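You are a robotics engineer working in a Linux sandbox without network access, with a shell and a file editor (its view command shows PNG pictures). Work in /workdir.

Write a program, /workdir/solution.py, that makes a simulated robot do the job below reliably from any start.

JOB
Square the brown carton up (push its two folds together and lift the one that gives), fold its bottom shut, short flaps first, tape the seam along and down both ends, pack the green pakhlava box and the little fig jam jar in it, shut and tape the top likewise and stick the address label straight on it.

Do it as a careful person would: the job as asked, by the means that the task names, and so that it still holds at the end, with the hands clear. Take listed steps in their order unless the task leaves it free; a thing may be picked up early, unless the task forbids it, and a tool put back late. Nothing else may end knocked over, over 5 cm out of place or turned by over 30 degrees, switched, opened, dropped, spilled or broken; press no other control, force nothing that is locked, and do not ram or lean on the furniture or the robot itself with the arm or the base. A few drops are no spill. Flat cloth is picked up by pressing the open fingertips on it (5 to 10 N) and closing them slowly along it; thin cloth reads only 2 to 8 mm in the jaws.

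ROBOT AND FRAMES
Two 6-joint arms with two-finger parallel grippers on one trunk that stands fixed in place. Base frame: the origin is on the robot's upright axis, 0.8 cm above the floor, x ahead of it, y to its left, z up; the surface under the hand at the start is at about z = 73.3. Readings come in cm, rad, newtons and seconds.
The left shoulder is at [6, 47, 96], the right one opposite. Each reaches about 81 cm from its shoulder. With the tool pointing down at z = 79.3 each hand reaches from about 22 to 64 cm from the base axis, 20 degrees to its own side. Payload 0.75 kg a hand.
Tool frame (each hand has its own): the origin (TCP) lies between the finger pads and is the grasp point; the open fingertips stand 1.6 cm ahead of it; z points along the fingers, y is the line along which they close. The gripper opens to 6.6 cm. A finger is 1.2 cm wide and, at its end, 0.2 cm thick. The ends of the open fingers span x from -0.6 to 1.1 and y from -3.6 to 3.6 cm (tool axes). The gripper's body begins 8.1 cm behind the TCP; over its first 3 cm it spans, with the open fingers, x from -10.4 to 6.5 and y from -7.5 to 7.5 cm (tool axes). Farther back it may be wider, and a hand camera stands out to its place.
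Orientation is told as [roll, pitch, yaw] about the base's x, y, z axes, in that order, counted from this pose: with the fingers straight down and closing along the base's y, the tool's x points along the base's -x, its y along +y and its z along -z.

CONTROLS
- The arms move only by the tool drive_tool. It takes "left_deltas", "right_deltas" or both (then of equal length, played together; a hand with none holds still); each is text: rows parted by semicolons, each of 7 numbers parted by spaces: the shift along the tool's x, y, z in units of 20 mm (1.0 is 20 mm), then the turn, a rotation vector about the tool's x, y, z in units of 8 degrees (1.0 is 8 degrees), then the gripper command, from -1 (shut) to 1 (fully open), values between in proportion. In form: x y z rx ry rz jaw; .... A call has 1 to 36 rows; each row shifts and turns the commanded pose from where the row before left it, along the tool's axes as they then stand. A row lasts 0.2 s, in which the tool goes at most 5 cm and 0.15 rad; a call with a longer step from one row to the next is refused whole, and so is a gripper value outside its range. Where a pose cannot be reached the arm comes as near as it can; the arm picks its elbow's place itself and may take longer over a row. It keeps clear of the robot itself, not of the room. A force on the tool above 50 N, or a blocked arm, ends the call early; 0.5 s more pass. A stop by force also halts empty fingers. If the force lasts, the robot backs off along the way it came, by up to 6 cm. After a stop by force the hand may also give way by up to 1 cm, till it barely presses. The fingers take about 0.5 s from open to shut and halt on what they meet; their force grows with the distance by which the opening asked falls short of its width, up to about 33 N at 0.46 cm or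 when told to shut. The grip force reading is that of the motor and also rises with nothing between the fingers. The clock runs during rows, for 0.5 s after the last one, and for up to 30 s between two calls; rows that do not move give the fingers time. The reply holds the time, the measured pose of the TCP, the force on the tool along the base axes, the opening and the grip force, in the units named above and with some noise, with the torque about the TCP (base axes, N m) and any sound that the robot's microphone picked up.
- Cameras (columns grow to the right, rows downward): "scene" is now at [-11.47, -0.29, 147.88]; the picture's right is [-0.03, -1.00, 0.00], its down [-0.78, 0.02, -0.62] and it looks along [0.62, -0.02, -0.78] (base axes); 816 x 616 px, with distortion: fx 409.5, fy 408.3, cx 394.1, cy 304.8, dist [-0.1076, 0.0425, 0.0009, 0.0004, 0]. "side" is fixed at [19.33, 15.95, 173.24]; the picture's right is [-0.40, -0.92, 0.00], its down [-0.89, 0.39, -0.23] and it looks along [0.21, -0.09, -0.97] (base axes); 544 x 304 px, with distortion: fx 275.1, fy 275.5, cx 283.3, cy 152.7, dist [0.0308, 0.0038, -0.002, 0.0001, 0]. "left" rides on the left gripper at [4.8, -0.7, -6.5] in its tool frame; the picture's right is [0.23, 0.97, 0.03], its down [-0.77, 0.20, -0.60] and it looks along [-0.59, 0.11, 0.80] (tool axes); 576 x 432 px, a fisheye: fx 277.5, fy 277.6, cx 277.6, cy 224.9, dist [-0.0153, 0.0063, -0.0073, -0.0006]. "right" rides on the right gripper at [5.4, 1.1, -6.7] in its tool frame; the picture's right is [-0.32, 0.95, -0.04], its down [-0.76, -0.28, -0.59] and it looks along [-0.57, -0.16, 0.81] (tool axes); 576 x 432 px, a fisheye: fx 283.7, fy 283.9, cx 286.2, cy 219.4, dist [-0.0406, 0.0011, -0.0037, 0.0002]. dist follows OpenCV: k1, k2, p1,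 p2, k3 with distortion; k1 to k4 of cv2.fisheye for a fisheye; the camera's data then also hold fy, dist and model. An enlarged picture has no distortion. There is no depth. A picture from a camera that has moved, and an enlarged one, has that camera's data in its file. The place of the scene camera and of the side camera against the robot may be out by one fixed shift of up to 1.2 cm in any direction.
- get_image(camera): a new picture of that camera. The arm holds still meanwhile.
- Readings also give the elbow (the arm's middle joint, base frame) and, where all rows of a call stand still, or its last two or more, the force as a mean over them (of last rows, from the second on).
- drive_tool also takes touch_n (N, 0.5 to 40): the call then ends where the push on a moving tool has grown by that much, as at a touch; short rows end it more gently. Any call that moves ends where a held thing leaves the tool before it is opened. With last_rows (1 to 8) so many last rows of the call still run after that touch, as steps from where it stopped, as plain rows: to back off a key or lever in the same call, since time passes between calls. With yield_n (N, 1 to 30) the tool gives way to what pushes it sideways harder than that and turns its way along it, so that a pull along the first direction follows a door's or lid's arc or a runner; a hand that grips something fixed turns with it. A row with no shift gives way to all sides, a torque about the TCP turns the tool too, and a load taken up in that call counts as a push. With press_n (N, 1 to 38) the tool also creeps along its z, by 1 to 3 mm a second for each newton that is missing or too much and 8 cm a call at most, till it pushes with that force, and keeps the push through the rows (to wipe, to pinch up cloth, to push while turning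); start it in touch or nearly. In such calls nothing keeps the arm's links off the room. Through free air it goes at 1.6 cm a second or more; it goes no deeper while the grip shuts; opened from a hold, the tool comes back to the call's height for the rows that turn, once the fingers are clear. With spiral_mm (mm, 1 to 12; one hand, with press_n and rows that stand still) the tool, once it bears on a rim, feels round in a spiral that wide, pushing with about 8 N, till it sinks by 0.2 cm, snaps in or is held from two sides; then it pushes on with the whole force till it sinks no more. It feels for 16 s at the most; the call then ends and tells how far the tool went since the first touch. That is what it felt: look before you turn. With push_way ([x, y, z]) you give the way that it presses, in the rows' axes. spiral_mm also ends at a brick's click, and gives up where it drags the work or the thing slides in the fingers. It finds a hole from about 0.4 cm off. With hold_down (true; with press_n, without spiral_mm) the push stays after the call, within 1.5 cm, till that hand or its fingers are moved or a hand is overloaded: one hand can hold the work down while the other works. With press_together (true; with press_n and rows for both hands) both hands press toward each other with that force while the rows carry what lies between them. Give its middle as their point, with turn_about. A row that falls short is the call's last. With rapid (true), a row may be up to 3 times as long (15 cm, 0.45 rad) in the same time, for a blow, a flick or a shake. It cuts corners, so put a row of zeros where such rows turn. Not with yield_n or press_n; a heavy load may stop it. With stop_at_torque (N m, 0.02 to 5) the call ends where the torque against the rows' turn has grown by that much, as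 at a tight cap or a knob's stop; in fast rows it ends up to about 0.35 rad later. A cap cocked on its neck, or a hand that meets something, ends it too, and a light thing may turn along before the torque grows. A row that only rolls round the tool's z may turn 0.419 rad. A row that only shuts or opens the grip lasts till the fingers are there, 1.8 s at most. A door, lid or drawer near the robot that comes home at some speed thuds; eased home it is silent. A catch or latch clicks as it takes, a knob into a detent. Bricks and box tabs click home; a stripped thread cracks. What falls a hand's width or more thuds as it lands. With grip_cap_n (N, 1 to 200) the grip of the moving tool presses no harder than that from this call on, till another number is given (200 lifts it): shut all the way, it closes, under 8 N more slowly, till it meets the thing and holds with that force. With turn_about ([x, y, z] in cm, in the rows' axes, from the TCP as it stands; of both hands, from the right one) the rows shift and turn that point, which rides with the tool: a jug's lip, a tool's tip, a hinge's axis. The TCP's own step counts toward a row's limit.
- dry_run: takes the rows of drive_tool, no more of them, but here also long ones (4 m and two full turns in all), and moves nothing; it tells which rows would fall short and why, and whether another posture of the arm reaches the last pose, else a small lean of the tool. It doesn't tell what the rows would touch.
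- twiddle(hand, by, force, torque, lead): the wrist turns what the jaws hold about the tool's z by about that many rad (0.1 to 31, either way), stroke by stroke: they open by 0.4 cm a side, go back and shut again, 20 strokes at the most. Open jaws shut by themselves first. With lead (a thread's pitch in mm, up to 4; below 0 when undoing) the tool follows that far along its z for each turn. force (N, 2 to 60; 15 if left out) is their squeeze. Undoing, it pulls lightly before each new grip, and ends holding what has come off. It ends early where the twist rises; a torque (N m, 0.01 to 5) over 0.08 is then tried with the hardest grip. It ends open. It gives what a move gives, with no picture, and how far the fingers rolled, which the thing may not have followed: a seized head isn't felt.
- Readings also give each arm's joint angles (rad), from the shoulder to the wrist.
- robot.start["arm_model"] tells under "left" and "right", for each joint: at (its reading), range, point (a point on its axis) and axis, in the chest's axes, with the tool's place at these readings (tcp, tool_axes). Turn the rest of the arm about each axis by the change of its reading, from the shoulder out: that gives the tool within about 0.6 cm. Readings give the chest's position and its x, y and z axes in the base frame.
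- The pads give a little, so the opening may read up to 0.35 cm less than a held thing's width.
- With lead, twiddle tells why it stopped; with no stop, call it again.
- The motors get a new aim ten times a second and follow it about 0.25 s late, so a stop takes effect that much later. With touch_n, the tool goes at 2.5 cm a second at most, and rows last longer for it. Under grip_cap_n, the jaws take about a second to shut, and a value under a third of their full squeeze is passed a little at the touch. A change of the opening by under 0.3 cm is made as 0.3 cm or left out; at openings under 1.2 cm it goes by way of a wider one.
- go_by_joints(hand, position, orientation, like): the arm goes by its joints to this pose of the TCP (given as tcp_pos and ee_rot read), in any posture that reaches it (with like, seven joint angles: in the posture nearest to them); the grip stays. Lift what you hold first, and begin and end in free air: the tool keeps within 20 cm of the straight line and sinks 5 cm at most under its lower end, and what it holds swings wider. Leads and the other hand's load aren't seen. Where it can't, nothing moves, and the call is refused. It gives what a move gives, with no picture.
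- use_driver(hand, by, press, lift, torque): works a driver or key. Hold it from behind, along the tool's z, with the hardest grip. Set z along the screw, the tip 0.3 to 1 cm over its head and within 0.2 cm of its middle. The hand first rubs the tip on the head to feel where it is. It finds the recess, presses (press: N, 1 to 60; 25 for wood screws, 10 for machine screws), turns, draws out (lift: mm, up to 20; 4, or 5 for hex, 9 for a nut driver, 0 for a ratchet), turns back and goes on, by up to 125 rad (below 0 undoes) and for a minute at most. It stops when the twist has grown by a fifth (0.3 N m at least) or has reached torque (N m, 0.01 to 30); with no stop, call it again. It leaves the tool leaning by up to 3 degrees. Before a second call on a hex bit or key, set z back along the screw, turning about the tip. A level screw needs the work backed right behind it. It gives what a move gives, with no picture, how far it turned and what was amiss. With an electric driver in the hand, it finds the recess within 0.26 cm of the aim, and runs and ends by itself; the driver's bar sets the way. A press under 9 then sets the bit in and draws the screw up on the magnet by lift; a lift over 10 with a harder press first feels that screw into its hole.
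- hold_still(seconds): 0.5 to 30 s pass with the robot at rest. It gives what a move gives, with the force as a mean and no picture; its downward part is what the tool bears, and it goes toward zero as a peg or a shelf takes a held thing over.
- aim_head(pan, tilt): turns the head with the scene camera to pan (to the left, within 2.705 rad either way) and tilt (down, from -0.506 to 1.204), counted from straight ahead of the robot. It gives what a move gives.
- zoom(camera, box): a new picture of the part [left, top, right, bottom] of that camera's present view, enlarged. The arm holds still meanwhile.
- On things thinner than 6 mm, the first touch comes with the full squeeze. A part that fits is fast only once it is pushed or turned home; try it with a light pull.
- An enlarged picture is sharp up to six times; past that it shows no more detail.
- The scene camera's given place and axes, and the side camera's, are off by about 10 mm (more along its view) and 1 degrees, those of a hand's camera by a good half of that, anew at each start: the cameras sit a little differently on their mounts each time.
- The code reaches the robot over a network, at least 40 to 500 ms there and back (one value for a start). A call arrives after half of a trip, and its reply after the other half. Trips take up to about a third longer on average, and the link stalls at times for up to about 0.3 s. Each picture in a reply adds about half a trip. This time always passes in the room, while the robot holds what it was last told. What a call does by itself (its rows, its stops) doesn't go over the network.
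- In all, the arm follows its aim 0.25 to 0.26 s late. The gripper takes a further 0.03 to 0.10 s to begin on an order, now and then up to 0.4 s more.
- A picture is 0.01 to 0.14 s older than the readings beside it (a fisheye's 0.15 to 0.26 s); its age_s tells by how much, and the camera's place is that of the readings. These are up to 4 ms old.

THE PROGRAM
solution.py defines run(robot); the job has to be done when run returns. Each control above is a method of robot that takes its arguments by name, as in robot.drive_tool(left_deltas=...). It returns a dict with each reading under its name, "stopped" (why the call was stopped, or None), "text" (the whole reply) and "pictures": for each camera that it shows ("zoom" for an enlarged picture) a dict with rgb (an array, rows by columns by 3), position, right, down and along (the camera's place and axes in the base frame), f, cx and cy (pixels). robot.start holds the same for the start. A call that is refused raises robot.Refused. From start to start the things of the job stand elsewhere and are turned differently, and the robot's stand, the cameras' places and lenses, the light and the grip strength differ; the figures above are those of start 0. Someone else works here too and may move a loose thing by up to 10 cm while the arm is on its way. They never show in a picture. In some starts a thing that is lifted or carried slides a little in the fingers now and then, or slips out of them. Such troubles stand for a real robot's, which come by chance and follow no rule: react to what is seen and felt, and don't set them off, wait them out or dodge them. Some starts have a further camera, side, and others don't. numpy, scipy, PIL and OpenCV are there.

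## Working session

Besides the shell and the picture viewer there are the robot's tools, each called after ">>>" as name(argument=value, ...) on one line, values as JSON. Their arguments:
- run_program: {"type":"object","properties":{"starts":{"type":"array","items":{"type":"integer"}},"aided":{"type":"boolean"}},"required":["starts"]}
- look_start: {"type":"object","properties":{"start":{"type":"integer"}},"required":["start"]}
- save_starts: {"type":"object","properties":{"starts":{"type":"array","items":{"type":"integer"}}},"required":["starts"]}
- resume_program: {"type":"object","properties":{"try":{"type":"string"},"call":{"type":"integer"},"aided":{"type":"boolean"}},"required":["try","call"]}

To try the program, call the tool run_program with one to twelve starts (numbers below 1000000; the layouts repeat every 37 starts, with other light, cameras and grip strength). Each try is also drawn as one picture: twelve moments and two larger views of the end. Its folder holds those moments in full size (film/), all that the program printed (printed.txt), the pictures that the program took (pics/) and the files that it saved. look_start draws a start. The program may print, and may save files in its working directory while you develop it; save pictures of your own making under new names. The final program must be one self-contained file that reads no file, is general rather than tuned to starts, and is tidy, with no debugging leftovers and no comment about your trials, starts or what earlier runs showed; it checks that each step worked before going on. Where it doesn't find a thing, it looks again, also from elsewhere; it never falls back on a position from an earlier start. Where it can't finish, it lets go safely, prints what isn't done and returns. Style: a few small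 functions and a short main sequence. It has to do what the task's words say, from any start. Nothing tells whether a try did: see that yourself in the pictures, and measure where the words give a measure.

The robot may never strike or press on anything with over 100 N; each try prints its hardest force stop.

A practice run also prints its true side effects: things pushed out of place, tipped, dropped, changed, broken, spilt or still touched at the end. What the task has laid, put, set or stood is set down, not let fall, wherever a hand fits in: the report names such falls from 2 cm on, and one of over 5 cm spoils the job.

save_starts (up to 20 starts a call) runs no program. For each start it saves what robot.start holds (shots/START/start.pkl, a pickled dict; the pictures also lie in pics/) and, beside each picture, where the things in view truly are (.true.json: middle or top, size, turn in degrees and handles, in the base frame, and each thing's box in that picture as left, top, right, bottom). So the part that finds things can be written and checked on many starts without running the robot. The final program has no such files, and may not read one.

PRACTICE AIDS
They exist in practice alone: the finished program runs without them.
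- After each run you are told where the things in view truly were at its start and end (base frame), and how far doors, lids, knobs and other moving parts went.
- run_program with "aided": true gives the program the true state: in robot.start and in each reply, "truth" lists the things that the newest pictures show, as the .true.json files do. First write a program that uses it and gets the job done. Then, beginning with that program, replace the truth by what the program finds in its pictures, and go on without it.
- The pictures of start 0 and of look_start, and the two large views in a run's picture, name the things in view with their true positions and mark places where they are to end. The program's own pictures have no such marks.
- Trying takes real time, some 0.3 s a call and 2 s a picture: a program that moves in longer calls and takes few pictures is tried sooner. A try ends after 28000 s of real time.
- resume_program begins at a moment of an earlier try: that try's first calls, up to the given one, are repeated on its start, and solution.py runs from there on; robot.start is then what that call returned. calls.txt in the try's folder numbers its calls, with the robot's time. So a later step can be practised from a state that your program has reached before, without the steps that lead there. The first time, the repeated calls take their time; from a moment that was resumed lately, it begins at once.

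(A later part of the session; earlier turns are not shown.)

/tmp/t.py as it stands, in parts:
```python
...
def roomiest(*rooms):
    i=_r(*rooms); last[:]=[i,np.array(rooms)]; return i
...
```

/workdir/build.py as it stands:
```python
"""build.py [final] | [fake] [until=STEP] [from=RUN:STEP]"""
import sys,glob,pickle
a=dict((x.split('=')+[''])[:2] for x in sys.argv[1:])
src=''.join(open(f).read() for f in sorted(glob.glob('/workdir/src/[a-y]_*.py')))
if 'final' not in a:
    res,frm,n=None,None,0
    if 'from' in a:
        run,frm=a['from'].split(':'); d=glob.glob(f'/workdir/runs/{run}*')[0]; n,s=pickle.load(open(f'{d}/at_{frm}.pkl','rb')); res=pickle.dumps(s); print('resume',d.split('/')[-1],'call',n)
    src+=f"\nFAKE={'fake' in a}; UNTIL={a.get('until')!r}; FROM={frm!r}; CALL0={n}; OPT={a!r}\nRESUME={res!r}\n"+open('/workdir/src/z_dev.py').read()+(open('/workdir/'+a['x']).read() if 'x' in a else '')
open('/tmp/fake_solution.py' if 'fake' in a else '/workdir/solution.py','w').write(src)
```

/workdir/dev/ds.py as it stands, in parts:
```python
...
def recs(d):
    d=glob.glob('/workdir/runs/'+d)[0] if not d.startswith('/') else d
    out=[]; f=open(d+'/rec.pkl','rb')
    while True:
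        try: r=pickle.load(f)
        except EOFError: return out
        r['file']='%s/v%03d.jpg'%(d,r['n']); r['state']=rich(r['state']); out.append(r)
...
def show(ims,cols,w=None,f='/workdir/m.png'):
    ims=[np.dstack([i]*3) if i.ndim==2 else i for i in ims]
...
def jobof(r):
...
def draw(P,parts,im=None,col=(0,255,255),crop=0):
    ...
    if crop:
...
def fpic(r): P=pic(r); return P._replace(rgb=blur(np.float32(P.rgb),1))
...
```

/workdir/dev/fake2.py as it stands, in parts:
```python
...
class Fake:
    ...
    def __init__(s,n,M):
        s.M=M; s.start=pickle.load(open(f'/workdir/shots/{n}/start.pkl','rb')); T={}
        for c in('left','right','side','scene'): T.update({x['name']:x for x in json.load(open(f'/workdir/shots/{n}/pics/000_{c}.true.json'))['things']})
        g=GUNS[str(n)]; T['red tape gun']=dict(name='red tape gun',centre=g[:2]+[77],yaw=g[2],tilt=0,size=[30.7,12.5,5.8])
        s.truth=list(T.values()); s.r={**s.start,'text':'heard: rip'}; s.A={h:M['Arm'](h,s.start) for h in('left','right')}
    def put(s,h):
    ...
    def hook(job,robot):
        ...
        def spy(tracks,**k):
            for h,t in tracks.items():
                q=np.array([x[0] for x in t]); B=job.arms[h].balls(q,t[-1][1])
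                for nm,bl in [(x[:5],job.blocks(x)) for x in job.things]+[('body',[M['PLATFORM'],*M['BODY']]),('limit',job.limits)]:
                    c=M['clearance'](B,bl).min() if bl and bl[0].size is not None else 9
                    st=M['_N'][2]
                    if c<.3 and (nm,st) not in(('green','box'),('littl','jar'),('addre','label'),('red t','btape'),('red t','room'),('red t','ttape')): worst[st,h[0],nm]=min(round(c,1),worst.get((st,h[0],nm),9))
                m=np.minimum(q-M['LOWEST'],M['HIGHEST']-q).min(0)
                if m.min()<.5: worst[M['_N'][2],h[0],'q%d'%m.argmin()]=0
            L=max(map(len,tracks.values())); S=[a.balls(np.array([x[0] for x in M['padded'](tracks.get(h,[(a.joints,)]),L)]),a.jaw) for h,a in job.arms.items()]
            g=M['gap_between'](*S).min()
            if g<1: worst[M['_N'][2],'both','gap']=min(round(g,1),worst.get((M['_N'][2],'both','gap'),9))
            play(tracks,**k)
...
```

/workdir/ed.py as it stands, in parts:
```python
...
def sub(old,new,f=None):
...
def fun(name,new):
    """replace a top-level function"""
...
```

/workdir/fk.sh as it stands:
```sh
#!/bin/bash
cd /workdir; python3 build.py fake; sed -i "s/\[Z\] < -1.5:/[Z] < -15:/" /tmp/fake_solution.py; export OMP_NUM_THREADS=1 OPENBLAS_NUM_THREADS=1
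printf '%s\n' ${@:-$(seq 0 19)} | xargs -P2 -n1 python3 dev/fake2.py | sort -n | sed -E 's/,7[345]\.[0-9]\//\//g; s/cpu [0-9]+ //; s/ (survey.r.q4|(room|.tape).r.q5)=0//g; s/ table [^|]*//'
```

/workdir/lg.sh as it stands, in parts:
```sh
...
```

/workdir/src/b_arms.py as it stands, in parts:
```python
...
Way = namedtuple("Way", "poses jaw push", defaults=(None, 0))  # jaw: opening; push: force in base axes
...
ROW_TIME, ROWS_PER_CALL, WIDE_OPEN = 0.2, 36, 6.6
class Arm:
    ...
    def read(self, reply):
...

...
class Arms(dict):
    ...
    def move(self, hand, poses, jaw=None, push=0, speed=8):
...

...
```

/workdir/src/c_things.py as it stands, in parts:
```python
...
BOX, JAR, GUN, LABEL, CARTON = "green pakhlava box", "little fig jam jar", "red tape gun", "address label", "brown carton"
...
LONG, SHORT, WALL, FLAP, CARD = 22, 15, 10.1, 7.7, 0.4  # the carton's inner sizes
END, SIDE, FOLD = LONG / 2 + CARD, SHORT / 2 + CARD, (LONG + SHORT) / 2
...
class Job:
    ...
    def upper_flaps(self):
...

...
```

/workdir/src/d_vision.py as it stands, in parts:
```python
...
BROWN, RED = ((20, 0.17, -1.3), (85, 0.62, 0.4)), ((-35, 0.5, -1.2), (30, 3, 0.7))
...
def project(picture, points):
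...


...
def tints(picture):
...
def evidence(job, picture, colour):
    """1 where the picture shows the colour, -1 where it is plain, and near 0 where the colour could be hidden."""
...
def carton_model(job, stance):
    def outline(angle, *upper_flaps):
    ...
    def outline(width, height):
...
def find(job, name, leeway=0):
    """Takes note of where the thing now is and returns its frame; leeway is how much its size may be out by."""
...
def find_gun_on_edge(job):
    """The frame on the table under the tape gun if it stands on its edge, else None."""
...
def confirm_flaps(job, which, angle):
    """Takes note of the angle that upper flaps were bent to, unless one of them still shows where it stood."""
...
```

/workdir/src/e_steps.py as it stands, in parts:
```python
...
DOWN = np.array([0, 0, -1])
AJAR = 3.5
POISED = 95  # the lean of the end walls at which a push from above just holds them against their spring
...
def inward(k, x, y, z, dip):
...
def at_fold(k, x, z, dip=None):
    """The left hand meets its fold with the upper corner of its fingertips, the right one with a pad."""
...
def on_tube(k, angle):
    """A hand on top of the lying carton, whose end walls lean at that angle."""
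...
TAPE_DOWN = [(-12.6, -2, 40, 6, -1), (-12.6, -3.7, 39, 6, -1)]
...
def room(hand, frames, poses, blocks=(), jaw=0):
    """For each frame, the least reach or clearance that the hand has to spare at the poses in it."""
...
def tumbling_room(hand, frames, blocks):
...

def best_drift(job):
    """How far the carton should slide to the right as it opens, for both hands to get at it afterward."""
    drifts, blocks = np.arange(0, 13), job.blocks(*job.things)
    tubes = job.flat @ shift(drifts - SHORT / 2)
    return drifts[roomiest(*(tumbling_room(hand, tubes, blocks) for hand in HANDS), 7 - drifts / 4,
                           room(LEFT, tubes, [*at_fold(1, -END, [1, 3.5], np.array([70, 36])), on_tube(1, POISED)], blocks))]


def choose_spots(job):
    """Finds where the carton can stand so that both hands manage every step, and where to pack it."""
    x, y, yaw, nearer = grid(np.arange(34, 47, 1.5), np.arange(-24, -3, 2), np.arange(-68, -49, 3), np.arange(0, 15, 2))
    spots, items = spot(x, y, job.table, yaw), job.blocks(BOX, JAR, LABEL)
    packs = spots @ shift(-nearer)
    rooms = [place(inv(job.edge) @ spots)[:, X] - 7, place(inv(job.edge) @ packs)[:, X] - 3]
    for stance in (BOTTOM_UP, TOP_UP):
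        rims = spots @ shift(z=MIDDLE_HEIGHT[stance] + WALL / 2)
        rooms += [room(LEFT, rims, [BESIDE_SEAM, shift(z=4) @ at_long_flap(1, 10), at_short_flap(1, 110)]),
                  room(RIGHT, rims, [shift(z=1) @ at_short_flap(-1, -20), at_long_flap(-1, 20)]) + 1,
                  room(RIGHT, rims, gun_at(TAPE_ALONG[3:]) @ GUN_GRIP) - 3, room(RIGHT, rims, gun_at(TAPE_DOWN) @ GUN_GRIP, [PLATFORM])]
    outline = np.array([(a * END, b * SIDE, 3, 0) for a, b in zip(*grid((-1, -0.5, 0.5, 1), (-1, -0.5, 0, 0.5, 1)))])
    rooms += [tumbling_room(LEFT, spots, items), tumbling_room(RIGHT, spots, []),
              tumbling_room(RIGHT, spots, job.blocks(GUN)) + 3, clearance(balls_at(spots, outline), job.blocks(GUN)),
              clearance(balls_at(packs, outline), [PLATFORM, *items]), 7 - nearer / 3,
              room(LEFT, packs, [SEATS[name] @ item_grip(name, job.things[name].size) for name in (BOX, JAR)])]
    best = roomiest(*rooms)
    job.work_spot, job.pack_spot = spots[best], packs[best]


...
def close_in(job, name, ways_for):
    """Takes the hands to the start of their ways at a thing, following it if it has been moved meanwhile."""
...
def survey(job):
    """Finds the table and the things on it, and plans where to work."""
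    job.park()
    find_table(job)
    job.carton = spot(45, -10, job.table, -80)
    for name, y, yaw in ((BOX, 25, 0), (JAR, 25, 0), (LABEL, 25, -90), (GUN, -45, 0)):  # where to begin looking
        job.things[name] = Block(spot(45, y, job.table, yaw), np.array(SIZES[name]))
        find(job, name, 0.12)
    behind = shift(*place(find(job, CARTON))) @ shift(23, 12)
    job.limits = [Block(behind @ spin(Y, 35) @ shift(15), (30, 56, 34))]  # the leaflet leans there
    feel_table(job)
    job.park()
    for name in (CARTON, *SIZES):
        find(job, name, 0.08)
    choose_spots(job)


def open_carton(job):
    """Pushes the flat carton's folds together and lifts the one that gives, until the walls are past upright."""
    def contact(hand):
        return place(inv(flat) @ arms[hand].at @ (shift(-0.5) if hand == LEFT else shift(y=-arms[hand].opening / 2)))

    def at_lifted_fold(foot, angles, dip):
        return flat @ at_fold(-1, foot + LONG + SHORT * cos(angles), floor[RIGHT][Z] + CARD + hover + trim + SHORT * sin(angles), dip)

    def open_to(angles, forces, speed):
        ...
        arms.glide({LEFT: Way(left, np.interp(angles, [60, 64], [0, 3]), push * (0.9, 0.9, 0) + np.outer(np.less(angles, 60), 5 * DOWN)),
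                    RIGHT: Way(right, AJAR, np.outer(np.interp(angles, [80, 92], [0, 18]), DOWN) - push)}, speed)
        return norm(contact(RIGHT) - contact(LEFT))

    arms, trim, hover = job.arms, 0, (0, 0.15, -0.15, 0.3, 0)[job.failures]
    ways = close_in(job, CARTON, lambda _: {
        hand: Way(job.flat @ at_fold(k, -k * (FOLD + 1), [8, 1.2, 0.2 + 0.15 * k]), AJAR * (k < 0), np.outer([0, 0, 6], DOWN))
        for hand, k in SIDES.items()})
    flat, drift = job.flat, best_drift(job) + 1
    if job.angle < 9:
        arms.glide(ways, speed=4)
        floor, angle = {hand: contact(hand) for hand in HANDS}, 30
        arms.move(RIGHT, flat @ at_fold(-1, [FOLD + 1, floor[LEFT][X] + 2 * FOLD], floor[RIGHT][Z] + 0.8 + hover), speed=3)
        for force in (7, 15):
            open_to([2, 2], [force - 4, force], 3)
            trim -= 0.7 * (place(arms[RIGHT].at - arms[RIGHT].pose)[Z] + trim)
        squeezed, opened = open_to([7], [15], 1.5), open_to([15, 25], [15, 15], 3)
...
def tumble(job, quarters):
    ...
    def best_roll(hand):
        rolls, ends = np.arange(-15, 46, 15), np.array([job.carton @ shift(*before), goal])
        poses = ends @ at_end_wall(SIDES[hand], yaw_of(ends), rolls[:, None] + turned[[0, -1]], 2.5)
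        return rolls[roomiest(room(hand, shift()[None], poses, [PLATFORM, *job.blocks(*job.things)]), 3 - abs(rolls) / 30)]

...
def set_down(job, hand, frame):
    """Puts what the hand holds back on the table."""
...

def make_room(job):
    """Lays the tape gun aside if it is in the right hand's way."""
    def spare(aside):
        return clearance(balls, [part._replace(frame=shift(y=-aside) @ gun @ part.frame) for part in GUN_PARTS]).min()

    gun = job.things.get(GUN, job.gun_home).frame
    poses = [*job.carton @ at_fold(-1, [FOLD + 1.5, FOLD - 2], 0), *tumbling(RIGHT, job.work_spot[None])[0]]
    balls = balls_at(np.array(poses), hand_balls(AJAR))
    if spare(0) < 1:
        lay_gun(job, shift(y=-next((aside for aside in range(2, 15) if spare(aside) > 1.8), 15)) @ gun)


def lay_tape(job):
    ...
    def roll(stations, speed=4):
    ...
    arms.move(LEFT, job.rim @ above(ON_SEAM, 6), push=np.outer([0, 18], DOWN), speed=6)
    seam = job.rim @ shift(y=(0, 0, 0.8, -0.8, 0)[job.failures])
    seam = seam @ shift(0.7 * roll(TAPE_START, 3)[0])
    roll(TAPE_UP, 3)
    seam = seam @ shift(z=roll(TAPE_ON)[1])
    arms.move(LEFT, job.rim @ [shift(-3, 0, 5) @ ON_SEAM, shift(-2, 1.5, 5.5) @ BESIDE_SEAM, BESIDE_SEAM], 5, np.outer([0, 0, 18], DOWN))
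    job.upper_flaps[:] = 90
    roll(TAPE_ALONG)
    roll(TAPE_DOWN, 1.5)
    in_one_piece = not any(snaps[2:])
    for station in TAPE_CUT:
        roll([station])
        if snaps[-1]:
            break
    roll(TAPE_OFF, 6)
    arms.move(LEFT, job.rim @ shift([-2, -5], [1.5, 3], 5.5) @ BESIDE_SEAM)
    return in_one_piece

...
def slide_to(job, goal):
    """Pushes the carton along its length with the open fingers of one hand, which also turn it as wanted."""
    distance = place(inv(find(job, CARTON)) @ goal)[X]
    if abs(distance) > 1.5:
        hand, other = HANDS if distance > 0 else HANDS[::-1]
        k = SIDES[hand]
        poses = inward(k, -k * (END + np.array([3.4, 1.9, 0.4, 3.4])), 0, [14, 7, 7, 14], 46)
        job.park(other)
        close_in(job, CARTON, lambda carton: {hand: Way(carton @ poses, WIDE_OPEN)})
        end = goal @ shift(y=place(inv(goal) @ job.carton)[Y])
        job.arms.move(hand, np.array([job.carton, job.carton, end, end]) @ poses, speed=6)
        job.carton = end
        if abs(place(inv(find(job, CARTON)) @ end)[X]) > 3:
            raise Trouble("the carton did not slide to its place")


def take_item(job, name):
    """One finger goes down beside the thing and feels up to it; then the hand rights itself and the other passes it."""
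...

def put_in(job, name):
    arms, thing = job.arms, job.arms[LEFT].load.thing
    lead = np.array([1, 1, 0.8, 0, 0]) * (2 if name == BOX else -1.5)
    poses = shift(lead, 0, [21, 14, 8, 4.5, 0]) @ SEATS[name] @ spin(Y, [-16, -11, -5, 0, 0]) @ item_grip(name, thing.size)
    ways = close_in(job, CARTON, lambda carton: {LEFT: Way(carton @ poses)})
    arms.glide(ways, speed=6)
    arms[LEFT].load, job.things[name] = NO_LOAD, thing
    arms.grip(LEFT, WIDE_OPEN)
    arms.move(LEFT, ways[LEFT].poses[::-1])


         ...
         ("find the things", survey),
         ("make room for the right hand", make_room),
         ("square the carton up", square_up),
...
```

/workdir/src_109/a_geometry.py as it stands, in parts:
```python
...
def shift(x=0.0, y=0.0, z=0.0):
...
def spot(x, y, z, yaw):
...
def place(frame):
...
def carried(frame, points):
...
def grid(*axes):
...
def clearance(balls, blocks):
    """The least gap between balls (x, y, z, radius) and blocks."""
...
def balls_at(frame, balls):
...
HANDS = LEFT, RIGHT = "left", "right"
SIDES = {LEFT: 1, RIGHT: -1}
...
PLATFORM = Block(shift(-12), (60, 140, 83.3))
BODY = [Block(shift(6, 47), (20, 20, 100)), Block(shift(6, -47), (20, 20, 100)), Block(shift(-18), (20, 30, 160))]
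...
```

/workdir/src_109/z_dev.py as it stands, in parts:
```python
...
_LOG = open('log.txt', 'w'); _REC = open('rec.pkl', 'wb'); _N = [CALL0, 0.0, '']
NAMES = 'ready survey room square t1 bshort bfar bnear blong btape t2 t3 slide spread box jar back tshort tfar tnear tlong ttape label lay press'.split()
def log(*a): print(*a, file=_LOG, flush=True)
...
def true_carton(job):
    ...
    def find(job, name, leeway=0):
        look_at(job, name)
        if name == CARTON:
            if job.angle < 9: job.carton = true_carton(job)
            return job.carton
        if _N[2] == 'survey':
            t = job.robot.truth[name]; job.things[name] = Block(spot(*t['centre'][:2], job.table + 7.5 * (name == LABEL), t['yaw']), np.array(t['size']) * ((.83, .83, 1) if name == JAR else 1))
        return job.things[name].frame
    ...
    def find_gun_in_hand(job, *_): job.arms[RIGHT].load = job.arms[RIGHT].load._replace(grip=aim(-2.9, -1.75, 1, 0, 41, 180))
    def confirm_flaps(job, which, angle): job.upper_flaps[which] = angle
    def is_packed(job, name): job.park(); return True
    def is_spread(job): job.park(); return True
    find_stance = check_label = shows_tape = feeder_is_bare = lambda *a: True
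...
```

```bash
cd /workdir && W=190 ./lg.sh 110_start21 t2 tshort | grep -v 'settle\|travel:\|insist\|rise' | head -70
```

```text
STEP t2 330 t=868
  rooms best_roll 4 0.6,1.5
  rooms best_roll 1 1.4,3.0
  331 SEE carton s q0.94 35.7,-10.7/-52 d -0.1,-0.0/0 v 90 err -0.4,0.2/3.4 wl=90
  334 SEE carton s q0.89 35.7,-10.7/-52 d -0.1,0.0/-0 v 90 err -0.4,0.2/3.1 wl=90
  . 335 tumble:1162 l e=-0.0,0.1,-0.3 r0 F=-2,4,5 w0.0 r e=-0.1,0.1,0.1 r0 F=-3,-1,3 w0.0
  . 336 tumble:1163 l e=-0.1,0.1,-0.3 r1 F=-12,19,6 w0.0 r e=0.3,-0.1,0.4 r1 F=17,-10,-6 w0.0
  . 337 tumble:1166 l e=0.3,0.2,-0.1 r0 F=-9,14,6 w0.0 r e=0.1,-0.4,0.1 r0 F=-1,-12,4 w0.0
  . 338 tumble:1167 l e=1.1,0.1,1.0 r2 F=-8,13,10 w0.0 r e=0.5,-0.7,0.3 r1 F=-0,-14,6 w0.0
  . 339 tumble:1168 l e=0.1,0.0,-0.2 r0 F=3,-4,-8 w0.0 r e=-0.2,0.2,-0.1 r0 F=11,2,-5 w0.0
  340 SEE carton s q0.98 36.1,-10.2/-54 d -1.4,-4.4/-4 v 90 err -4.4,-1.9/0.5 wl=90
  340 SEE carton s q0.99 40.1,-8.0/-51 d -0.5,0.1/-1 v 90 err -0.4,0.3/2.8 wl=90
  341 SEE carton s q0.99 40.1,-7.9/-51 d -0.6,0.1/-1 v 90 err -0.4,0.4/3.0 wl=90
STEP t3 341 t=896
  rooms best_roll 1 0.6,3.0
  rooms best_roll 1 1.2,3.0
  344 SEE carton s q0.98 40.1,-8.0/-51 d 0.1,-0.0/-0 v 90 err -0.4,0.3/2.8 wl=90
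  . 345 tumble:1162 l e=-0.1,0.1,-0.2 r0 F=-2,4,5 w0.0 r e=-0.1,0.2,-0.0 r0 F=-4,-1,3 w0.0
  . 346 tumble:1163 l e=-0.0,0.2,-0.1 r0 F=-12,17,7 w0.0 r e=0.1,-0.1,-0.0 r1 F=16,-9,-7 w0.0
  . 347 tumble:1166 l e=0.1,0.2,-0.2 r0 F=-9,16,4 w0.0 r e=0.1,-0.2,0.1 r0 F=-1,-10,3 w0.0
  . 348 tumble:1167 l e=0.6,-0.0,1.2 r3 F=-13,22,18 w0.0 r e=0.4,-0.5,0.3 r1 F=0,-13,7 w0.0
  . 349 tumble:1168 l e=-0.1,-0.0,-0.2 r0 F=3,-4,-8 w0.0 r e=-0.1,0.4,-0.2 r0 F=10,2,-7 w0.0
  350 SEE carton s q0.59 42.3,-7.6/-46 d 0.7,4.5/4 v 90 err 3.8,2.3/6.1 wl=90
  350 SEE carton s q1.58 38.6,-9.7/-51 d -0.2,0.3/-1 v 90 err 0.1,0.2/0.6 wl=90
  351 SEE carton s q1.58 38.6,-9.8/-51 d -0.1,0.2/-1 v 90 err 0.1,0.2/0.5 wl=90
STEP slide 351 t=922
  352 SEE carton s q1.58 38.6,-9.7/-51 d -0.1,0.0/0 v 90 err 0.1,0.2/0.6 wl=90
  354 SEE carton s q1.64 38.7,-9.9/-51 d 0.2,-0.0/0 v 90 err 0.2,0.1/0.7 wl=90
  356 SEE carton s q1.64 38.6,-9.8/-51 d -0.1,-0.0/-0 v 90 err 0.1,0.2/0.6 wl=90
  . 357 slide_to:1365 r e=-0.1,0.3,0.0 r0 F=4,1,-5 w6.6
  358 SEE carton s q1.29 33.6,-3.9/-51 d 0.1,-0.1/-1 v 90 err 0.1,0.1/0.4 wl=90
STEP spread 358 t=945
  359 SEE carton s q1.28 33.6,-3.8/-51 d -0.1,0.1/-0 v 90 err 0.1,0.2/0.4 wl=90
  361 SEE carton s q0.77 33.4,-3.7/-51 d -0.1,-0.1/-0 v 90 err 0.0,0.2/0.4 wl=90
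  . 362 spread_long_flaps:1346 l e=0.0,0.0,-0.1 r1 F=1,-2,2 w0.0 r e=0.1,0.3,0.2 r0 F=1,0,4 w0.0
  . 367 spread_long_flaps:1348
  . 368 spread_long_flaps:1349 l e=-0.0,-0.0,-0.1 r0 F=0,-1,-5 w0.0 r e=0.1,0.2,-0.2 r0 F=0,1,-4 w0.0
  370 SEE carton s q1.27 33.4,-3.9/-52 d 0.1,-0.1/-1 v 90 err -0.1,0.2/0.4 br=89 tb=-18 tf=-19 wl=90
STEP box 371 t=973
  rooms to_item 2 6.7,5.9,4.7,1.8,2.4,2.9
  . 375 take_item:1386 l e=0.2,-0.1,0.1 r1 F=5,-5,-2 w6.6
  . 376 grip:424 l e=0.1,0.1,0.1 r0 F=6,-6,-0 w5.2
  . 381 put_in:1400 l e=0.1,0.3,0.1 r1 F=-0,-1,3 w5.2
  . 382 grip:424 l e=0.0,0.3,-0.1 r1 F=-0,0,3 w6.6
  . 383 put_in:1403 l e=0.1,0.2,-0.2 r0 F=1,0,-5 w6.6
  PACKED True
STEP jar 386 t=1009
  387 SEE jar s q1.20 34.8,10.8/0 d -0.0,0.8/0 v 100,100 err -0.5,-0.2/-77.0 
  rooms to_item 16 0.2,0.2,0.7,-1.3,-1.3,0.4
  389 SEE jar s q1.06 34.9,10.8/0 d 0.1,0.0/0 v 100,100 err -0.4,-0.2/-77.0 
  . 390 take_item:1386 l e=0.2,0.2,-0.0 r0 F=8,-6,-5 w6.6
  . 391 grip:424 l e=0.2,0.1,0.0 r0 F=7,-6,-1 w4.6
  395 SEE carton s q1.02 33.5,-4.0/-51 d 0.2,-0.0/0 v 90 err -0.0,0.1/1.1 tb=-18 tf=-16 wl=90
  . 396 put_in:1400 l e=-0.0,0.1,0.0 r0 F=-0,-1,4 w4.6
  . 397 grip:424 l e=0.0,0.2,-0.2 r0 F=-3,6,3 w6.6
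  . 398 put_in:1403 l e=0.0,0.2,-0.3 r1 F=2,-0,-5 w6.6
  400 SEE carton s q1.31 33.5,-3.9/-51 d -0.0,0.0/-1 v 90 err 0.0,0.1/0.5 br=89 tb=-18 tf=-16 wl=90
  PACKED True
STEP back 401 t=1049
  406 SEE carton s q1.24 33.5,-4.0/-51 d 0.1,0.0/0 v 90 err -0.0,0.1/0.8 tb=-18 tf=-16 wl=90
  . 407 slide_to:1365 l e=0.0,0.0,0.0 r0 F=-2,6,4 w6.6 left hand out of reach, approached as far as the arm can: row 8 (row 8: the arm would meet the robot's body; short by 0.6 cm and 0.0 ra
RETRY a pose was out of reach
  410 SEE carton s q1.31 33.6,-4.0/-51 d 0.1,0.0/-0 v 90 err 0.1,0.0/0.5 tb=-18 tf=-16 wl=90
  414 SEE carton s q1.30 33.5,-3.9/-52 d -0.1,-0.0/-0 v 90 err -0.0,0.1/0.4 tb=-18 tf=-16 wl=90
  418 SEE carton s q1.24 33.6,-4.0/-51 d 0.1,0.0/0 v 90 err 0.0,0.0/0.7 tb=-18 tf=-16 wl=90
  . 419 slide_to:1365 l e=0.0,0.0,0.0 r0 F=-2,5,3 w6.6 left hand out of reach, approached as far as the arm can: row 8 (row 8: the arm would meet the robot's body; short by 0.5 cm and 0.0 ra
RETRY a pose was out of reach
  422 SEE carton s q1.31 33.5,-3.9/-52 d -0.1,-0.0/-0 v 90 err -0.0,0.1/0.4 tb=-18 tf=-16 wl=90
  426 SEE carton s q1.30 33.4,-3.9/-51 d -0.1,-0.0/0 v 90 err -0.1,0.1/0.5 tb=-18 tf=-16 wl=90
  430 SEE carton s q1.24 33.5,-4.0/-51 d 0.1,0.0/-0 v 90 err -0.0,0.0/0.5 tb=-18 tf=-16 wl=90
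```

```bash
cd /workdir && W=190 ./lg.sh 110_start21 btape t2 | grep  'roll\|RETRY\|gun:\|SEE carton' | sed -E 's/ l e=[^ ]+ r[0-9]+ F=[^ ]+ w[0-9.]+//; s/roll:1299//; s/ q [-0-9,]+$//; s/ w2.[0-9]//' | tr '\n' ' ' | sed 's/RETRY/\nRETRY/g; s/  */ /g' | cut -c1-1500
```

```text
 170 SEE carton s q0.93 37.5,-10.9/-45 d -0.0,-0.2/-1 v 90 err -0.2,0.1/3.2 bb=49 bf=46 bl=87 br=87 wl=90 . 175 take_gun:1257 r e=-0.1,0.2,0.0 r0 F=-7,1,3 w5.4 178 SEE carton s q0.90 37.4,-10.9/-45 d -0.1,-0.0/0 v 90 err -0.2,0.1/3.3 bb=49 bf=46 bl=87 br=87 wl=90 181 SEE carton s q0.85 37.3,-10.8/-45 d -0.2,-0.1/-0 v 90 err -0.4,0.2/2.8 bb=49 bf=46 bl=87 br=87 wl=90 gun: grip -2.4,-1.8,1.5 dip 39 true 0.1,0.0,0.1 gun: grip -3.4,-1.8,1.7 dip 38 true -0.7,-0.1,0.4 . 187 r e=-0.1,-0.2,-0.3 r1 F=14,2,-2 heard: rip roller 12.7,-0.4,-4.4 . 188 r e=-0.6,0.6,-0.4 r2 F=8,-2,-10 heard: rip roller 11.5,-0.4,-1.5 . 189 r e=-0.7,0.5,-0.8 r2 F=-5,-7,-5 heard: rip, snap, rip, rip roller 2.7,-0.6,0.5 . 191 r e=-0.4,0.7,0.1 r2 F=2,-14,0 heard: rip, rip, rip, rip roller -11.3,0.6,-0.3 . 192 r e=0.6,-0.1,0.3 r2 F=1,-4,-2 roller -12.1,0.1,-2.4 . 193 r e=0.4,-0.2,0.1 r2 F=-4,1,0 roller -12.1,-0.3,-4.5 . 194 r e=0.8,-0.6,-0.4 r2 F=-4,20,-4 roller -11.4,-0.4,-4.8 . 195 r e=0.8,-0.5,-0.1 r2 F=-3,19,-3 heard: snap roller -11.4,-0.3,-4.6 . 196 r e=0.1,0.1,-0.2 r0 F=6,12,2 roller -0.0,0.1,7.0 205 SEE carton s q1.05 37.0,-11.0/-47 d -0.0,-0.3/-2 v 90 err -0.2,-0.0/3.6 bb=90 bl=90 br=90 wl=90 
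RETRY the tape does not run down both ends . 215 take_gun:1257 r e=-0.0,0.1,-0.0 r0 F=-6,1,3 w5.5 221 SEE carton s q0.77 36.7,-10.8/-48 d -0.3,-0.0/-0 v 90 err -0.5,0.2/3.3 wl=90 gun: grip -2.4,-1.8,1.5 dip 40 true 0.2,0.1,0.2 gun: grip -3.3,-1.8,1.5 dip 39 true -0.5,-0.0,0.4 . 227 r e=0.1,-0.2,-0.3 r1 F=14,1,-1 heard: rip roller 12.9,-0.2,-4.4 . 228 r e=-0.3,0.4,-0.3 r2 F=5,-3,-10 heard: rip roller 11.8,-0.2,-1.3 . 229 r e=-0.4,0.6,-0.7 r2 F=-4,-8,-3 heard: rip, rip, rip roller 2.9,-0.2,0.6 . 231 r e=-1.3,1.0,-0.1 r5 F=-0,-3,-4 heard: rip, rip, rip, rip roller -13.0,0.3,-1.2 . 232 r e=0.6,-0.0,0.4 r2 F=-0,-8,-1 roller -12.1,0.1,-2.2 . 233 r e=0.3,-0.2,0.3 r1 F=-4,5,1 roller -12.1,-0.2,-4.2 . 234 r e=0.7,-0.6,-0.3 r2 F=-2,8,-8 roller -11.3,-0.4,-4.6 . 235 r e=0.6,-0.5,-0.1 r2 F=-3,20,-1 heard: snap roller -11.3,-0.3,-4.4 . 236 r e=0.1,0.2,-0.2 r1 F=4,10,1 roller -0.0,0.2,7.1 245 SEE carton s q1.04 36.7,-11.1/-49 d 0.2,-0.2/-1 v 90 err -0.2,-0.0/3.5 wl=90 
RETRY the tape does not run down both ends . 255 take_gun:1257 r e=0.0,0.2,0.2 r0 F=-7,-0,3 w5.4 258 SEE carton s q1.03 36.7,-11.0/-49 d -0.0,0.1/-0 v 90 err -0.2,0.0/3.1 bf=90 bl=90 br=90 wr=90 261 SEE carton s q0.77 36.3,-10.9/-48 d -0.4,-0.2/1 v 90 err -0.6,0.2/3.9 wl=90 gun: grip -2.4,-1.8,1.5 dip 39 true 0.3,0.1,-0.0 gun: grip -3.5,-1.8,1.7 dip 38 true -0.6,-0.1,0.4 . 267 r e=0.0,-0.1,-0.3 r1 F=12,0,-4 heard: rip roller 12.7,0.6,-4.3 . 268 r e=-0.5,0.4,-0.2 r2 F=6,-3,-9 heard: rip roller 11.7,0.4,-1.3 . 269 r e=-0.6,0.6,-0.9 r3 F=-5,-7,-7 heard: rip, snap, rip, rip roller 2.6,0.3,0.4 . 271 r e=-0.4,0.7,0.3 r2 F=2,-11,0 heard: rip, rip, rip, rip roller -11.4,1.2,-0.2 . 272 r e=0.1,0.2,0.7 r2 F=-2,2,-0 heard: rip roller -12.7,1.0,-2.1 . 273 r e=0.1,0.0,0.6 r1 F=-4,3,1 heard: rip roller -12.6,0.7,-4.2 . 274 r e=0.8,-0.2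,0.2 r2 F=-2,22,-4 heard: snap roller -11.9,0.9,-4.5 . 275 r e=0.0,0.1,-0.0 r1 F=6,13,3 roller -0.2,0.9,7.1 284 SEE carton s q0.98 35.6,-10.9/-53 d -0.4,-0.5/-4 v 90 err -0.3,-0.0/3.4 wl=90 
RETRY the tape tore on the way 290 SEE carton s q0.98 35.6,-10.9/-52 d -0.0,0.1/0 v 90 err -0.3,0.0/3.6 wl=90 . 294 take_gun:1257 r e=-0.1,0.4,0.0 r0 F=-7,0,4 w5.4 297 SEE carton s q1.00 35.6,-10.9/-52 d 0.1,-0.0/-0 v 90 err -0.2,-0.0/3.5 bf=90 bl=90 br=90 wl=90 300 SEE carton s q0.75 35.3,-10.7/-52 d -0.4,-0.2/1 v 90 err -0.6,0.2/4.3 wl=90 gun: grip -2.4,-1.8,1.5 dip 39 true 0.4,0.1,0.1 gun: grip -3.4,-1.8,1.6 dip 38 true -0.5,-0.0,0.3 . 306 r e=0.0,0.0,-0.1 r1 F=11,0,-2 heard: rip roller 12.6,-0.9,-4.2 . 307 r e=-0.4,0.7,-0.1 r2 F=6,-4,-10 heard: rip roller 11.4,-0.9,-1.1 . 308 r e=-0.6,0.7,-0.8 r2 F=-3,-7,-6 heard: rip roller 2.5,-1.1,0.5 . 310 r e=-0.9,1.0,-0.8 r5 F=-1,3,-2 heard: snap, rip, snap roller -12.7,-0.7,-1.9 . 311 r e=0.7,-0.0,0.3 r2 F=1,-11,-2 roller -12.1,-0.6,-2.4 . 312 r e=0.5,-0.1,0.3 r2 F=-3,-1,0 roller -12.1,-1.0,-4.2 . 313 r e=1.3,-0.4,0.3 r2 F=-2,14,-5 roller -11.3,-0.4,-4.1 . 314 r e=0.8,-0.4,0.1 r2 F=-2,23,-1 roller -11.4,-0.9,-4.2 . 315 r e=0.7,-0.6,0.3 r2 F=-2,20,1 roller -11.2,-1.0,-4.0 . 316 r e=-0.1,0.6,0.3 r1 F=0,4,-6 roller -22.9,-0.6,-2.5 . 317 r e=-0.1,0.3,-0.2 r1 F=1,19,2 roller -25.4,-0.8,-0.9 . 318 r e=-0.1,0.3,-0.1 r1 F=4,12,3 roller -0.4,-0.7,7.1 327 SEE carton s q0.96 35.8,-10.8/-52 d 0.4,0.4/-0 v 90 err -0.3,0.1/3.2 wl=90 
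```

```bash
cd /workdir && python3 - <<'E'
exec(open('/workdir/dev/ds.py').read())
R=recs('110_start21'); ims=[]
for r in R:
    if r['n'] in (205,341) and r['kind']==CARTON:
        j=jobof(r); P=fpic(r)._replace(grey=j.grey); q,f,v=r['result']
        parts=[carried(f,p) for p in carton_model(j,j.stance).outline(*v)[0]]
        ims+= [draw(P,parts), np.uint8(127+127*evidence(j,P,BROWN))]
        t=tints(P)
        for name,pt in (('left',(-END,4,10)),('near',(0,-SIDE,10)),('top',(0,4,17.9 if j.stance==2 else 15.8))):
            u,w=np.int32(project(P,carried(f,[pt])[0])); print(r['n'],name,t[w,u])
show(ims,2,560)
E
```

```text
205 left [60.96  0.41 -0.88]
205 near [59.8   0.4  -0.64]
205 top [60.65  0.36 -0.06]
341 left [50.15  0.3  -0.66]
341 near [60.31  0.35 -0.03]
341 top [61.4   0.35 -0.04]
```

View /workdir/m.png

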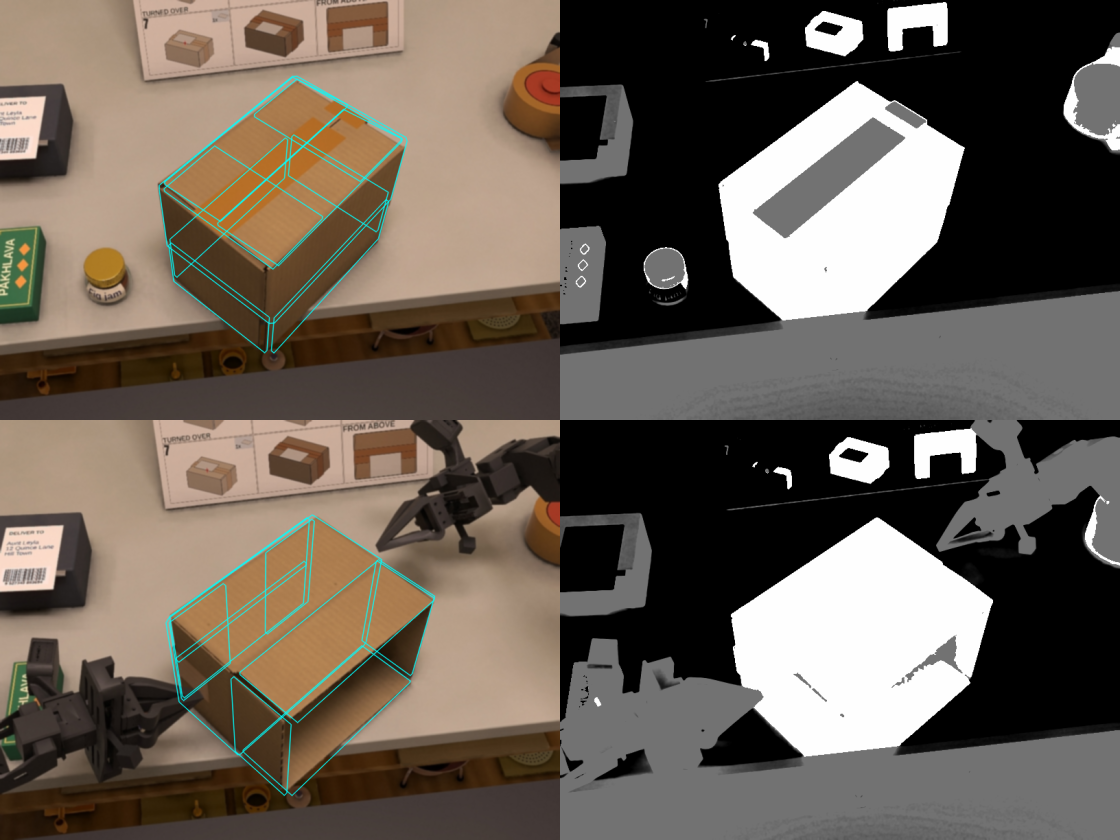

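```bash
cd /workdir && cat > /tmp/e.py <<'E'
from ed import *
fun('best_drift','''
def footprint(frames, half_length, half_width):
    x, y = grid(np.linspace(-1, 1, 7), np.linspace(-1, 1, 5))
    return balls_at(frames, np.column_stack([x * half_length, y * half_width, 3 + 0 * x, 0 * x]))


def from_edge(job, frames):
    return place(inv(job.edge) @ frames)[:, X]


def opening_rooms(job, flats, drifts):
    """The hands' room to open flat cartons that slide so far to the right meanwhile, and to get at them afterward."""
    tubes, blocks = flats @ shift(drifts - SHORT / 2), job.blocks(*job.things)
    return [*(tumbling_room(hand, tubes, blocks) for hand in HANDS), 7 - drifts / 4,
            room(LEFT, tubes, [*at_fold(1, -END, [1, 3.5], np.array([70, 36])), on_tube(1, POISED)], blocks)]
''')
sub("flat, drift = job.flat, best_drift(job) + 1","flat, drift = job.flat, 1 + roomiest(*opening_rooms(job, job.flat, np.arange(13)))")
sub("rooms = [place(inv(job.edge) @ spots)[:, X] - 7, place(inv(job.edge) @ packs)[:, X] - 3]","rooms = [from_edge(job, spots) - 7, from_edge(job, packs) - 3]")
sub("    outline = np.array([(a * END, b * SIDE, 3, 0) for a, b in zip(*grid((-1, -0.5, 0.5, 1), (-1, -0.5, 0, 0.5, 1)))])\n","")
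sub("balls_at(spots, outline)","footprint(spots, END, SIDE)")
sub("balls_at(packs, outline)","footprint(packs, END, SIDE)")
sub('''def open_carton(job):''','''def draw_nearer(job):
    """Drags the flat carton under the right fingertips if the hands lack room to open it where it lies."""
    x, y, drifts = grid(np.arange(-10, 7, 2), np.arange(-6, 13, 2), np.arange(0, 13, 2))
    flats, blocks = shift(x, y) @ job.flat, job.blocks(*job.things)
    rooms = opening_rooms(job, flats, drifts) + [room(hand, flats, [at_fold(k, -k * (FOLD + 1), 1)], blocks) for hand, k in SIDES.items()]
    if np.min(rooms, 0)[(x == 0) & (y == 0)].max() < -2:
        goal = flats[roomiest(*rooms, clearance(footprint(flats, FOLD, WALL / 2 + FLAP), blocks) - 1,
                              from_edge(job, flats) - 9, 4 - np.hypot(x, y) / 4)]
        poses = inward(-1, 0, 0, [10, 1, 1, 10], 84)
        close_in(job, CARTON, lambda _: {RIGHT: Way(job.flat @ poses, AJAR)})
        job.arms.move(RIGHT, np.array([job.flat, job.flat, goal, goal]) @ poses, push=np.outer([0, 10, 10, 0], DOWN), speed=5)
        job.carton = goal @ inv(job.flat) @ job.carton


def open_carton(job):''')
sub('''    find(job, CARTON)
    if job.angle < 76:
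        open_carton(job)''','''    find(job, CARTON)
    if job.angle < 25:
        draw_nearer(job)
    if job.angle < 76:
        open_carton(job)''')
sub('''        return rolls[roomiest(room(hand, shift()[None], poses, [PLATFORM, *job.blocks(*job.things)]), 3 - abs(rolls) / 30)]''',
'''        return rolls[roomiest(room(hand, shift()[None], poses, [PLATFORM]) - job.failures,
                              room(hand, shift()[None], poses, job.blocks(*job.things)), 3 - abs(rolls) / 30)]''')
sub("[14, 7, 7, 14], 46)","[15, 8.7, 8.7, 15], 49)")
sub("    roll(TAPE_DOWN, 1.5)\n","    roll(np.add(TAPE_DOWN, (0, 0, 0, job.failures, 0)), 1.5)\n")
sub('''def put_in(job, name):''','''def move_jar_aside(job):
    """Sets the jar down farther to the left if it crowds the place for the carton."""
    arm = job.arms[LEFT]
    if clearance(footprint(job.pack_spot, END, SIDE), job.blocks(JAR)) < 2:
        take_item(job, JAR)
    if arm.load.name:
        x, y, yaw = grid(np.arange(32, 50, 2), np.arange(18, 42, 2), np.arange(-75, 1, 15))
        spots, others = spot(x, y, job.table, yaw), [PLATFORM, *BODY, *job.blocks(BOX, LABEL)]
        set_down(job, LEFT, spots[roomiest(room(LEFT, spots, [arm.load.grip], others, WIDE_OPEN), clearance(footprint(spots, 4, 4), others),
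                                           from_edge(job, spots) - 4, 4 - abs(y - 27) / 6 - abs(yaw + 30) / 30)])
        find(job, JAR)
    choose_spots(job)


def put_in(job, name):''')
sub('''         ("make room for the right hand", make_room),''','''         ("make room for the left hand", move_jar_aside),
         ("make room for the right hand", move_gun_aside),''')
sub("def make_room(job):","def move_gun_aside(job):")
sub("'ready survey room square","'ready survey aside room square")
sub("    def confirm_flaps(job, which, angle): job.upper_flaps[which] = angle\n","    def confirm_flaps(job, which, angle): job.upper_flaps[which] = angle\n    def find_gun_on_edge(job): return None\n")
sub("            if job.angle < 9: job.carton = true_carton(job)","            if _N[2] == 'survey': job.carton = true_carton(job)")
E
PYTHONPATH=. python3 /tmp/e.py && ./fk.sh 1 16 0 13 11 6; grep -h 'rooms' /tmp/fake/{1,16}/log.txt | head -30
```

```text
0 work 43.0,-14.0/-59 pack 35.8,-2.0/-59 edge 31.5,-5.0/0| work 43.0,-14.0/-59 pack 35.8,-2.0/-59 edge 31.5,-5.0/0 table 73.20 12.7,5.8,3.6 4.2,4.2,4.7 | DONE 354 t=763 ready.r.q4=0 spread.r.q3=0 back.l.q3=0 lay.both.gap=-2.8
1 work 43.0,-16.0/-59 pack 35.8,-4.0/-59 edge 31.5,-5.0/0| work 43.0,-14.0/-59 pack 36.8,-3.7/-59 edge 31.5,-5.0/0 table 73.70 12.8,5.9,3.5 4.6,4.6,5.2 | DONE 357 t=745 ready.r.q4=0 aside.l.littl=-1.8 lay.both.gap=-2.8
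6 work 43.0,-14.0/-59 pack 35.8,-2.0/-59 edge 31.5,-5.0/0| work 43.0,-14.0/-59 pack 35.8,-2.0/-59 edge 31.5,-5.0/0 table 73.20 12.2,5.6,3.3 4.2,4.2,4.7 | DONE 342 t=743 ready.r.q4=0 spread.r.q3=0 back.l.q3=0 lay.both.gap=-2.8
11 work 43.0,-14.0/-59 pack 35.8,-2.0/-59 edge 31.5,-5.0/0| work 43.0,-14.0/-59 pack 35.8,-2.0/-59 edge 31.5,-5.0/0 table 73.10 12.1,5.5,3.2 4.5,4.5,5.0 | DONE 346 t=721 ready.r.q4=0 survey.l.q2=0 square.l.q1=0 spread.r.q3=0 back.l.q3=0 lay.both.gap=-2.8
13 work 43.0,-14.0/-59 pack 36.8,-3.7/-59 edge 31.5,-5.0/0| work 43.0,-14.0/-59 pack 36.8,-3.7/-59 edge 31.5,-5.0/0 table 74.70 11.8,5.4,3.5 4.6,4.6,5.1 | DONE 353 t=762 ready.r.q4=0 square.l.q1=0 lay.both.gap=-2.8
16 work 37.0,-12.0/-53 pack 32.2,-5.6/-53 edge 24.1,-5.0/0| work 40.0,-14.0/-59 pack 33.8,-3.7/-59 edge 24.1,-5.0/0 table 75.00 11.2,5.1,3.6 4.5,4.5,5.0 | DONE 359 t=764 ready.r.q4=0 aside.l.littl=-1.8 lay.both.gap=-2.8
  rooms choose_spots 2383 4.5,1.3,0.6,3.7,4.8,7.7,1.9,5.9,3.7,0.9,1.4,2.1,3.7,10.9,0.4,2.3,1.9
  rooms to_item 25 7.9,6.0,6.9,5.9,6.6,3.8
  rooms move_jar_aside 21 4.8,3.9,2.5,2.5
  rooms choose_spots 2886 4.5,2.3,2.0,3.3,2.8,6.8,3.3,5.5,2.0,0.9,3.7,2.1,5.1,12.9,4.8,3.0,1.5
  rooms open_carton 0 1.5,1.3,7.0,5.2
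  rooms best_roll 1 7.6,3.2,3.0
  rooms best_roll 1 2.0,2.0,3.0
  rooms best_roll 1 7.8,3.6,3.0
  rooms best_roll 1 1.7,1.7,3.0
  rooms best_roll 1 7.6,3.4,3.0
  rooms best_roll 0 1.7,1.7,2.5
  rooms to_item 2 7.6,6.9,5.7,3.6,3.9,2.8
  rooms to_item 24 4.5,3.8,4.1,2.4,3.2,1.7
  rooms to_label 4 7.8,6.3,0.7,2.0
  rooms choose_spots 3180 5.9,5.1,6.8,5.4,4.2,8.2,9.1,7.9,4.1,1.2,0.8,3.0,5.5,17.6,0.6,4.3,2.1
  rooms to_item 3 7.8,6.7,6.4,5.0,5.8,3.6
  rooms move_jar_aside 429 6.1,5.5,19.9,3.2
  rooms choose_spots 2774 8.9,6.7,3.2,5.5,2.8,6.8,5.6,8.0,2.8,1.2,5.9,3.7,5.1,15.1,3.2,3.0,3.1
  rooms open_carton 0 6.1,4.6,7.0,4.5
  rooms best_roll 1 8.1,6.6,3.0
  rooms best_roll 1 4.4,4.4,3.0
  rooms best_roll 1 5.9,5.9,3.0
  rooms best_roll 1 3.3,3.3,3.0
  rooms best_roll 1 5.9,5.7,3.0
  rooms best_roll 1 3.6,3.6,3.0
  rooms to_item 2 5.7,3.5,4.4,2.4,3.1,3.5
  rooms to_item 25 8.4,8.1,7.0,6.1,6.9,3.2
  rooms to_label 3 13.7,11.6,1.5,3.5
```

```bash
cd /workdir && python3 - <<'E'
s=open('dev/fake2.py').read()
s=s.replace("        s.M=M; s.start=","        seed=int(n); n=seed%20\n        s.M=M; s.start=")
s=s.replace("        s.truth=list(T.values());","""        if seed>=100:
            g=np.random.default_rng(seed); names=['green pakhlava box','little fig jam jar','address label','brown carton','red tape gun']
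            mean=np.mean([T[k]['centre'][:2] for k in names],0); d=np.array([44,5])+g.uniform(-1,1,2)*(6,8)-mean
            for k in names: T[k]['centre']=[*(T[k]['centre'][:2]+d+g.uniform(-1,1,2)),T[k]['centre'][2]]
            T['brown carton']['yaw']=g.uniform(-110,-55); T['red tape gun']['yaw']=g.uniform(-45,88); T['address label']['yaw']=g.uniform(-120,-55); T['green pakhlava box']['yaw']+=g.uniform(-15,15)
            print(seed,*['%.0f,%.0f/%.0f'%(*T[k]['centre'][:2],T[k]['yaw']) for k in names],end=' # ')
        s.truth=list(T.values());""")
s=s.replace("('littl','jar'),","('littl','jar'),('littl','aside'),")
open('dev/fake2.py','w').write(s)
E
(./fk.sh $(seq 100 159) > /tmp/syn.txt 2>&1 &) ; sleep 5; python3 build.py
```

```text
(no output)
```

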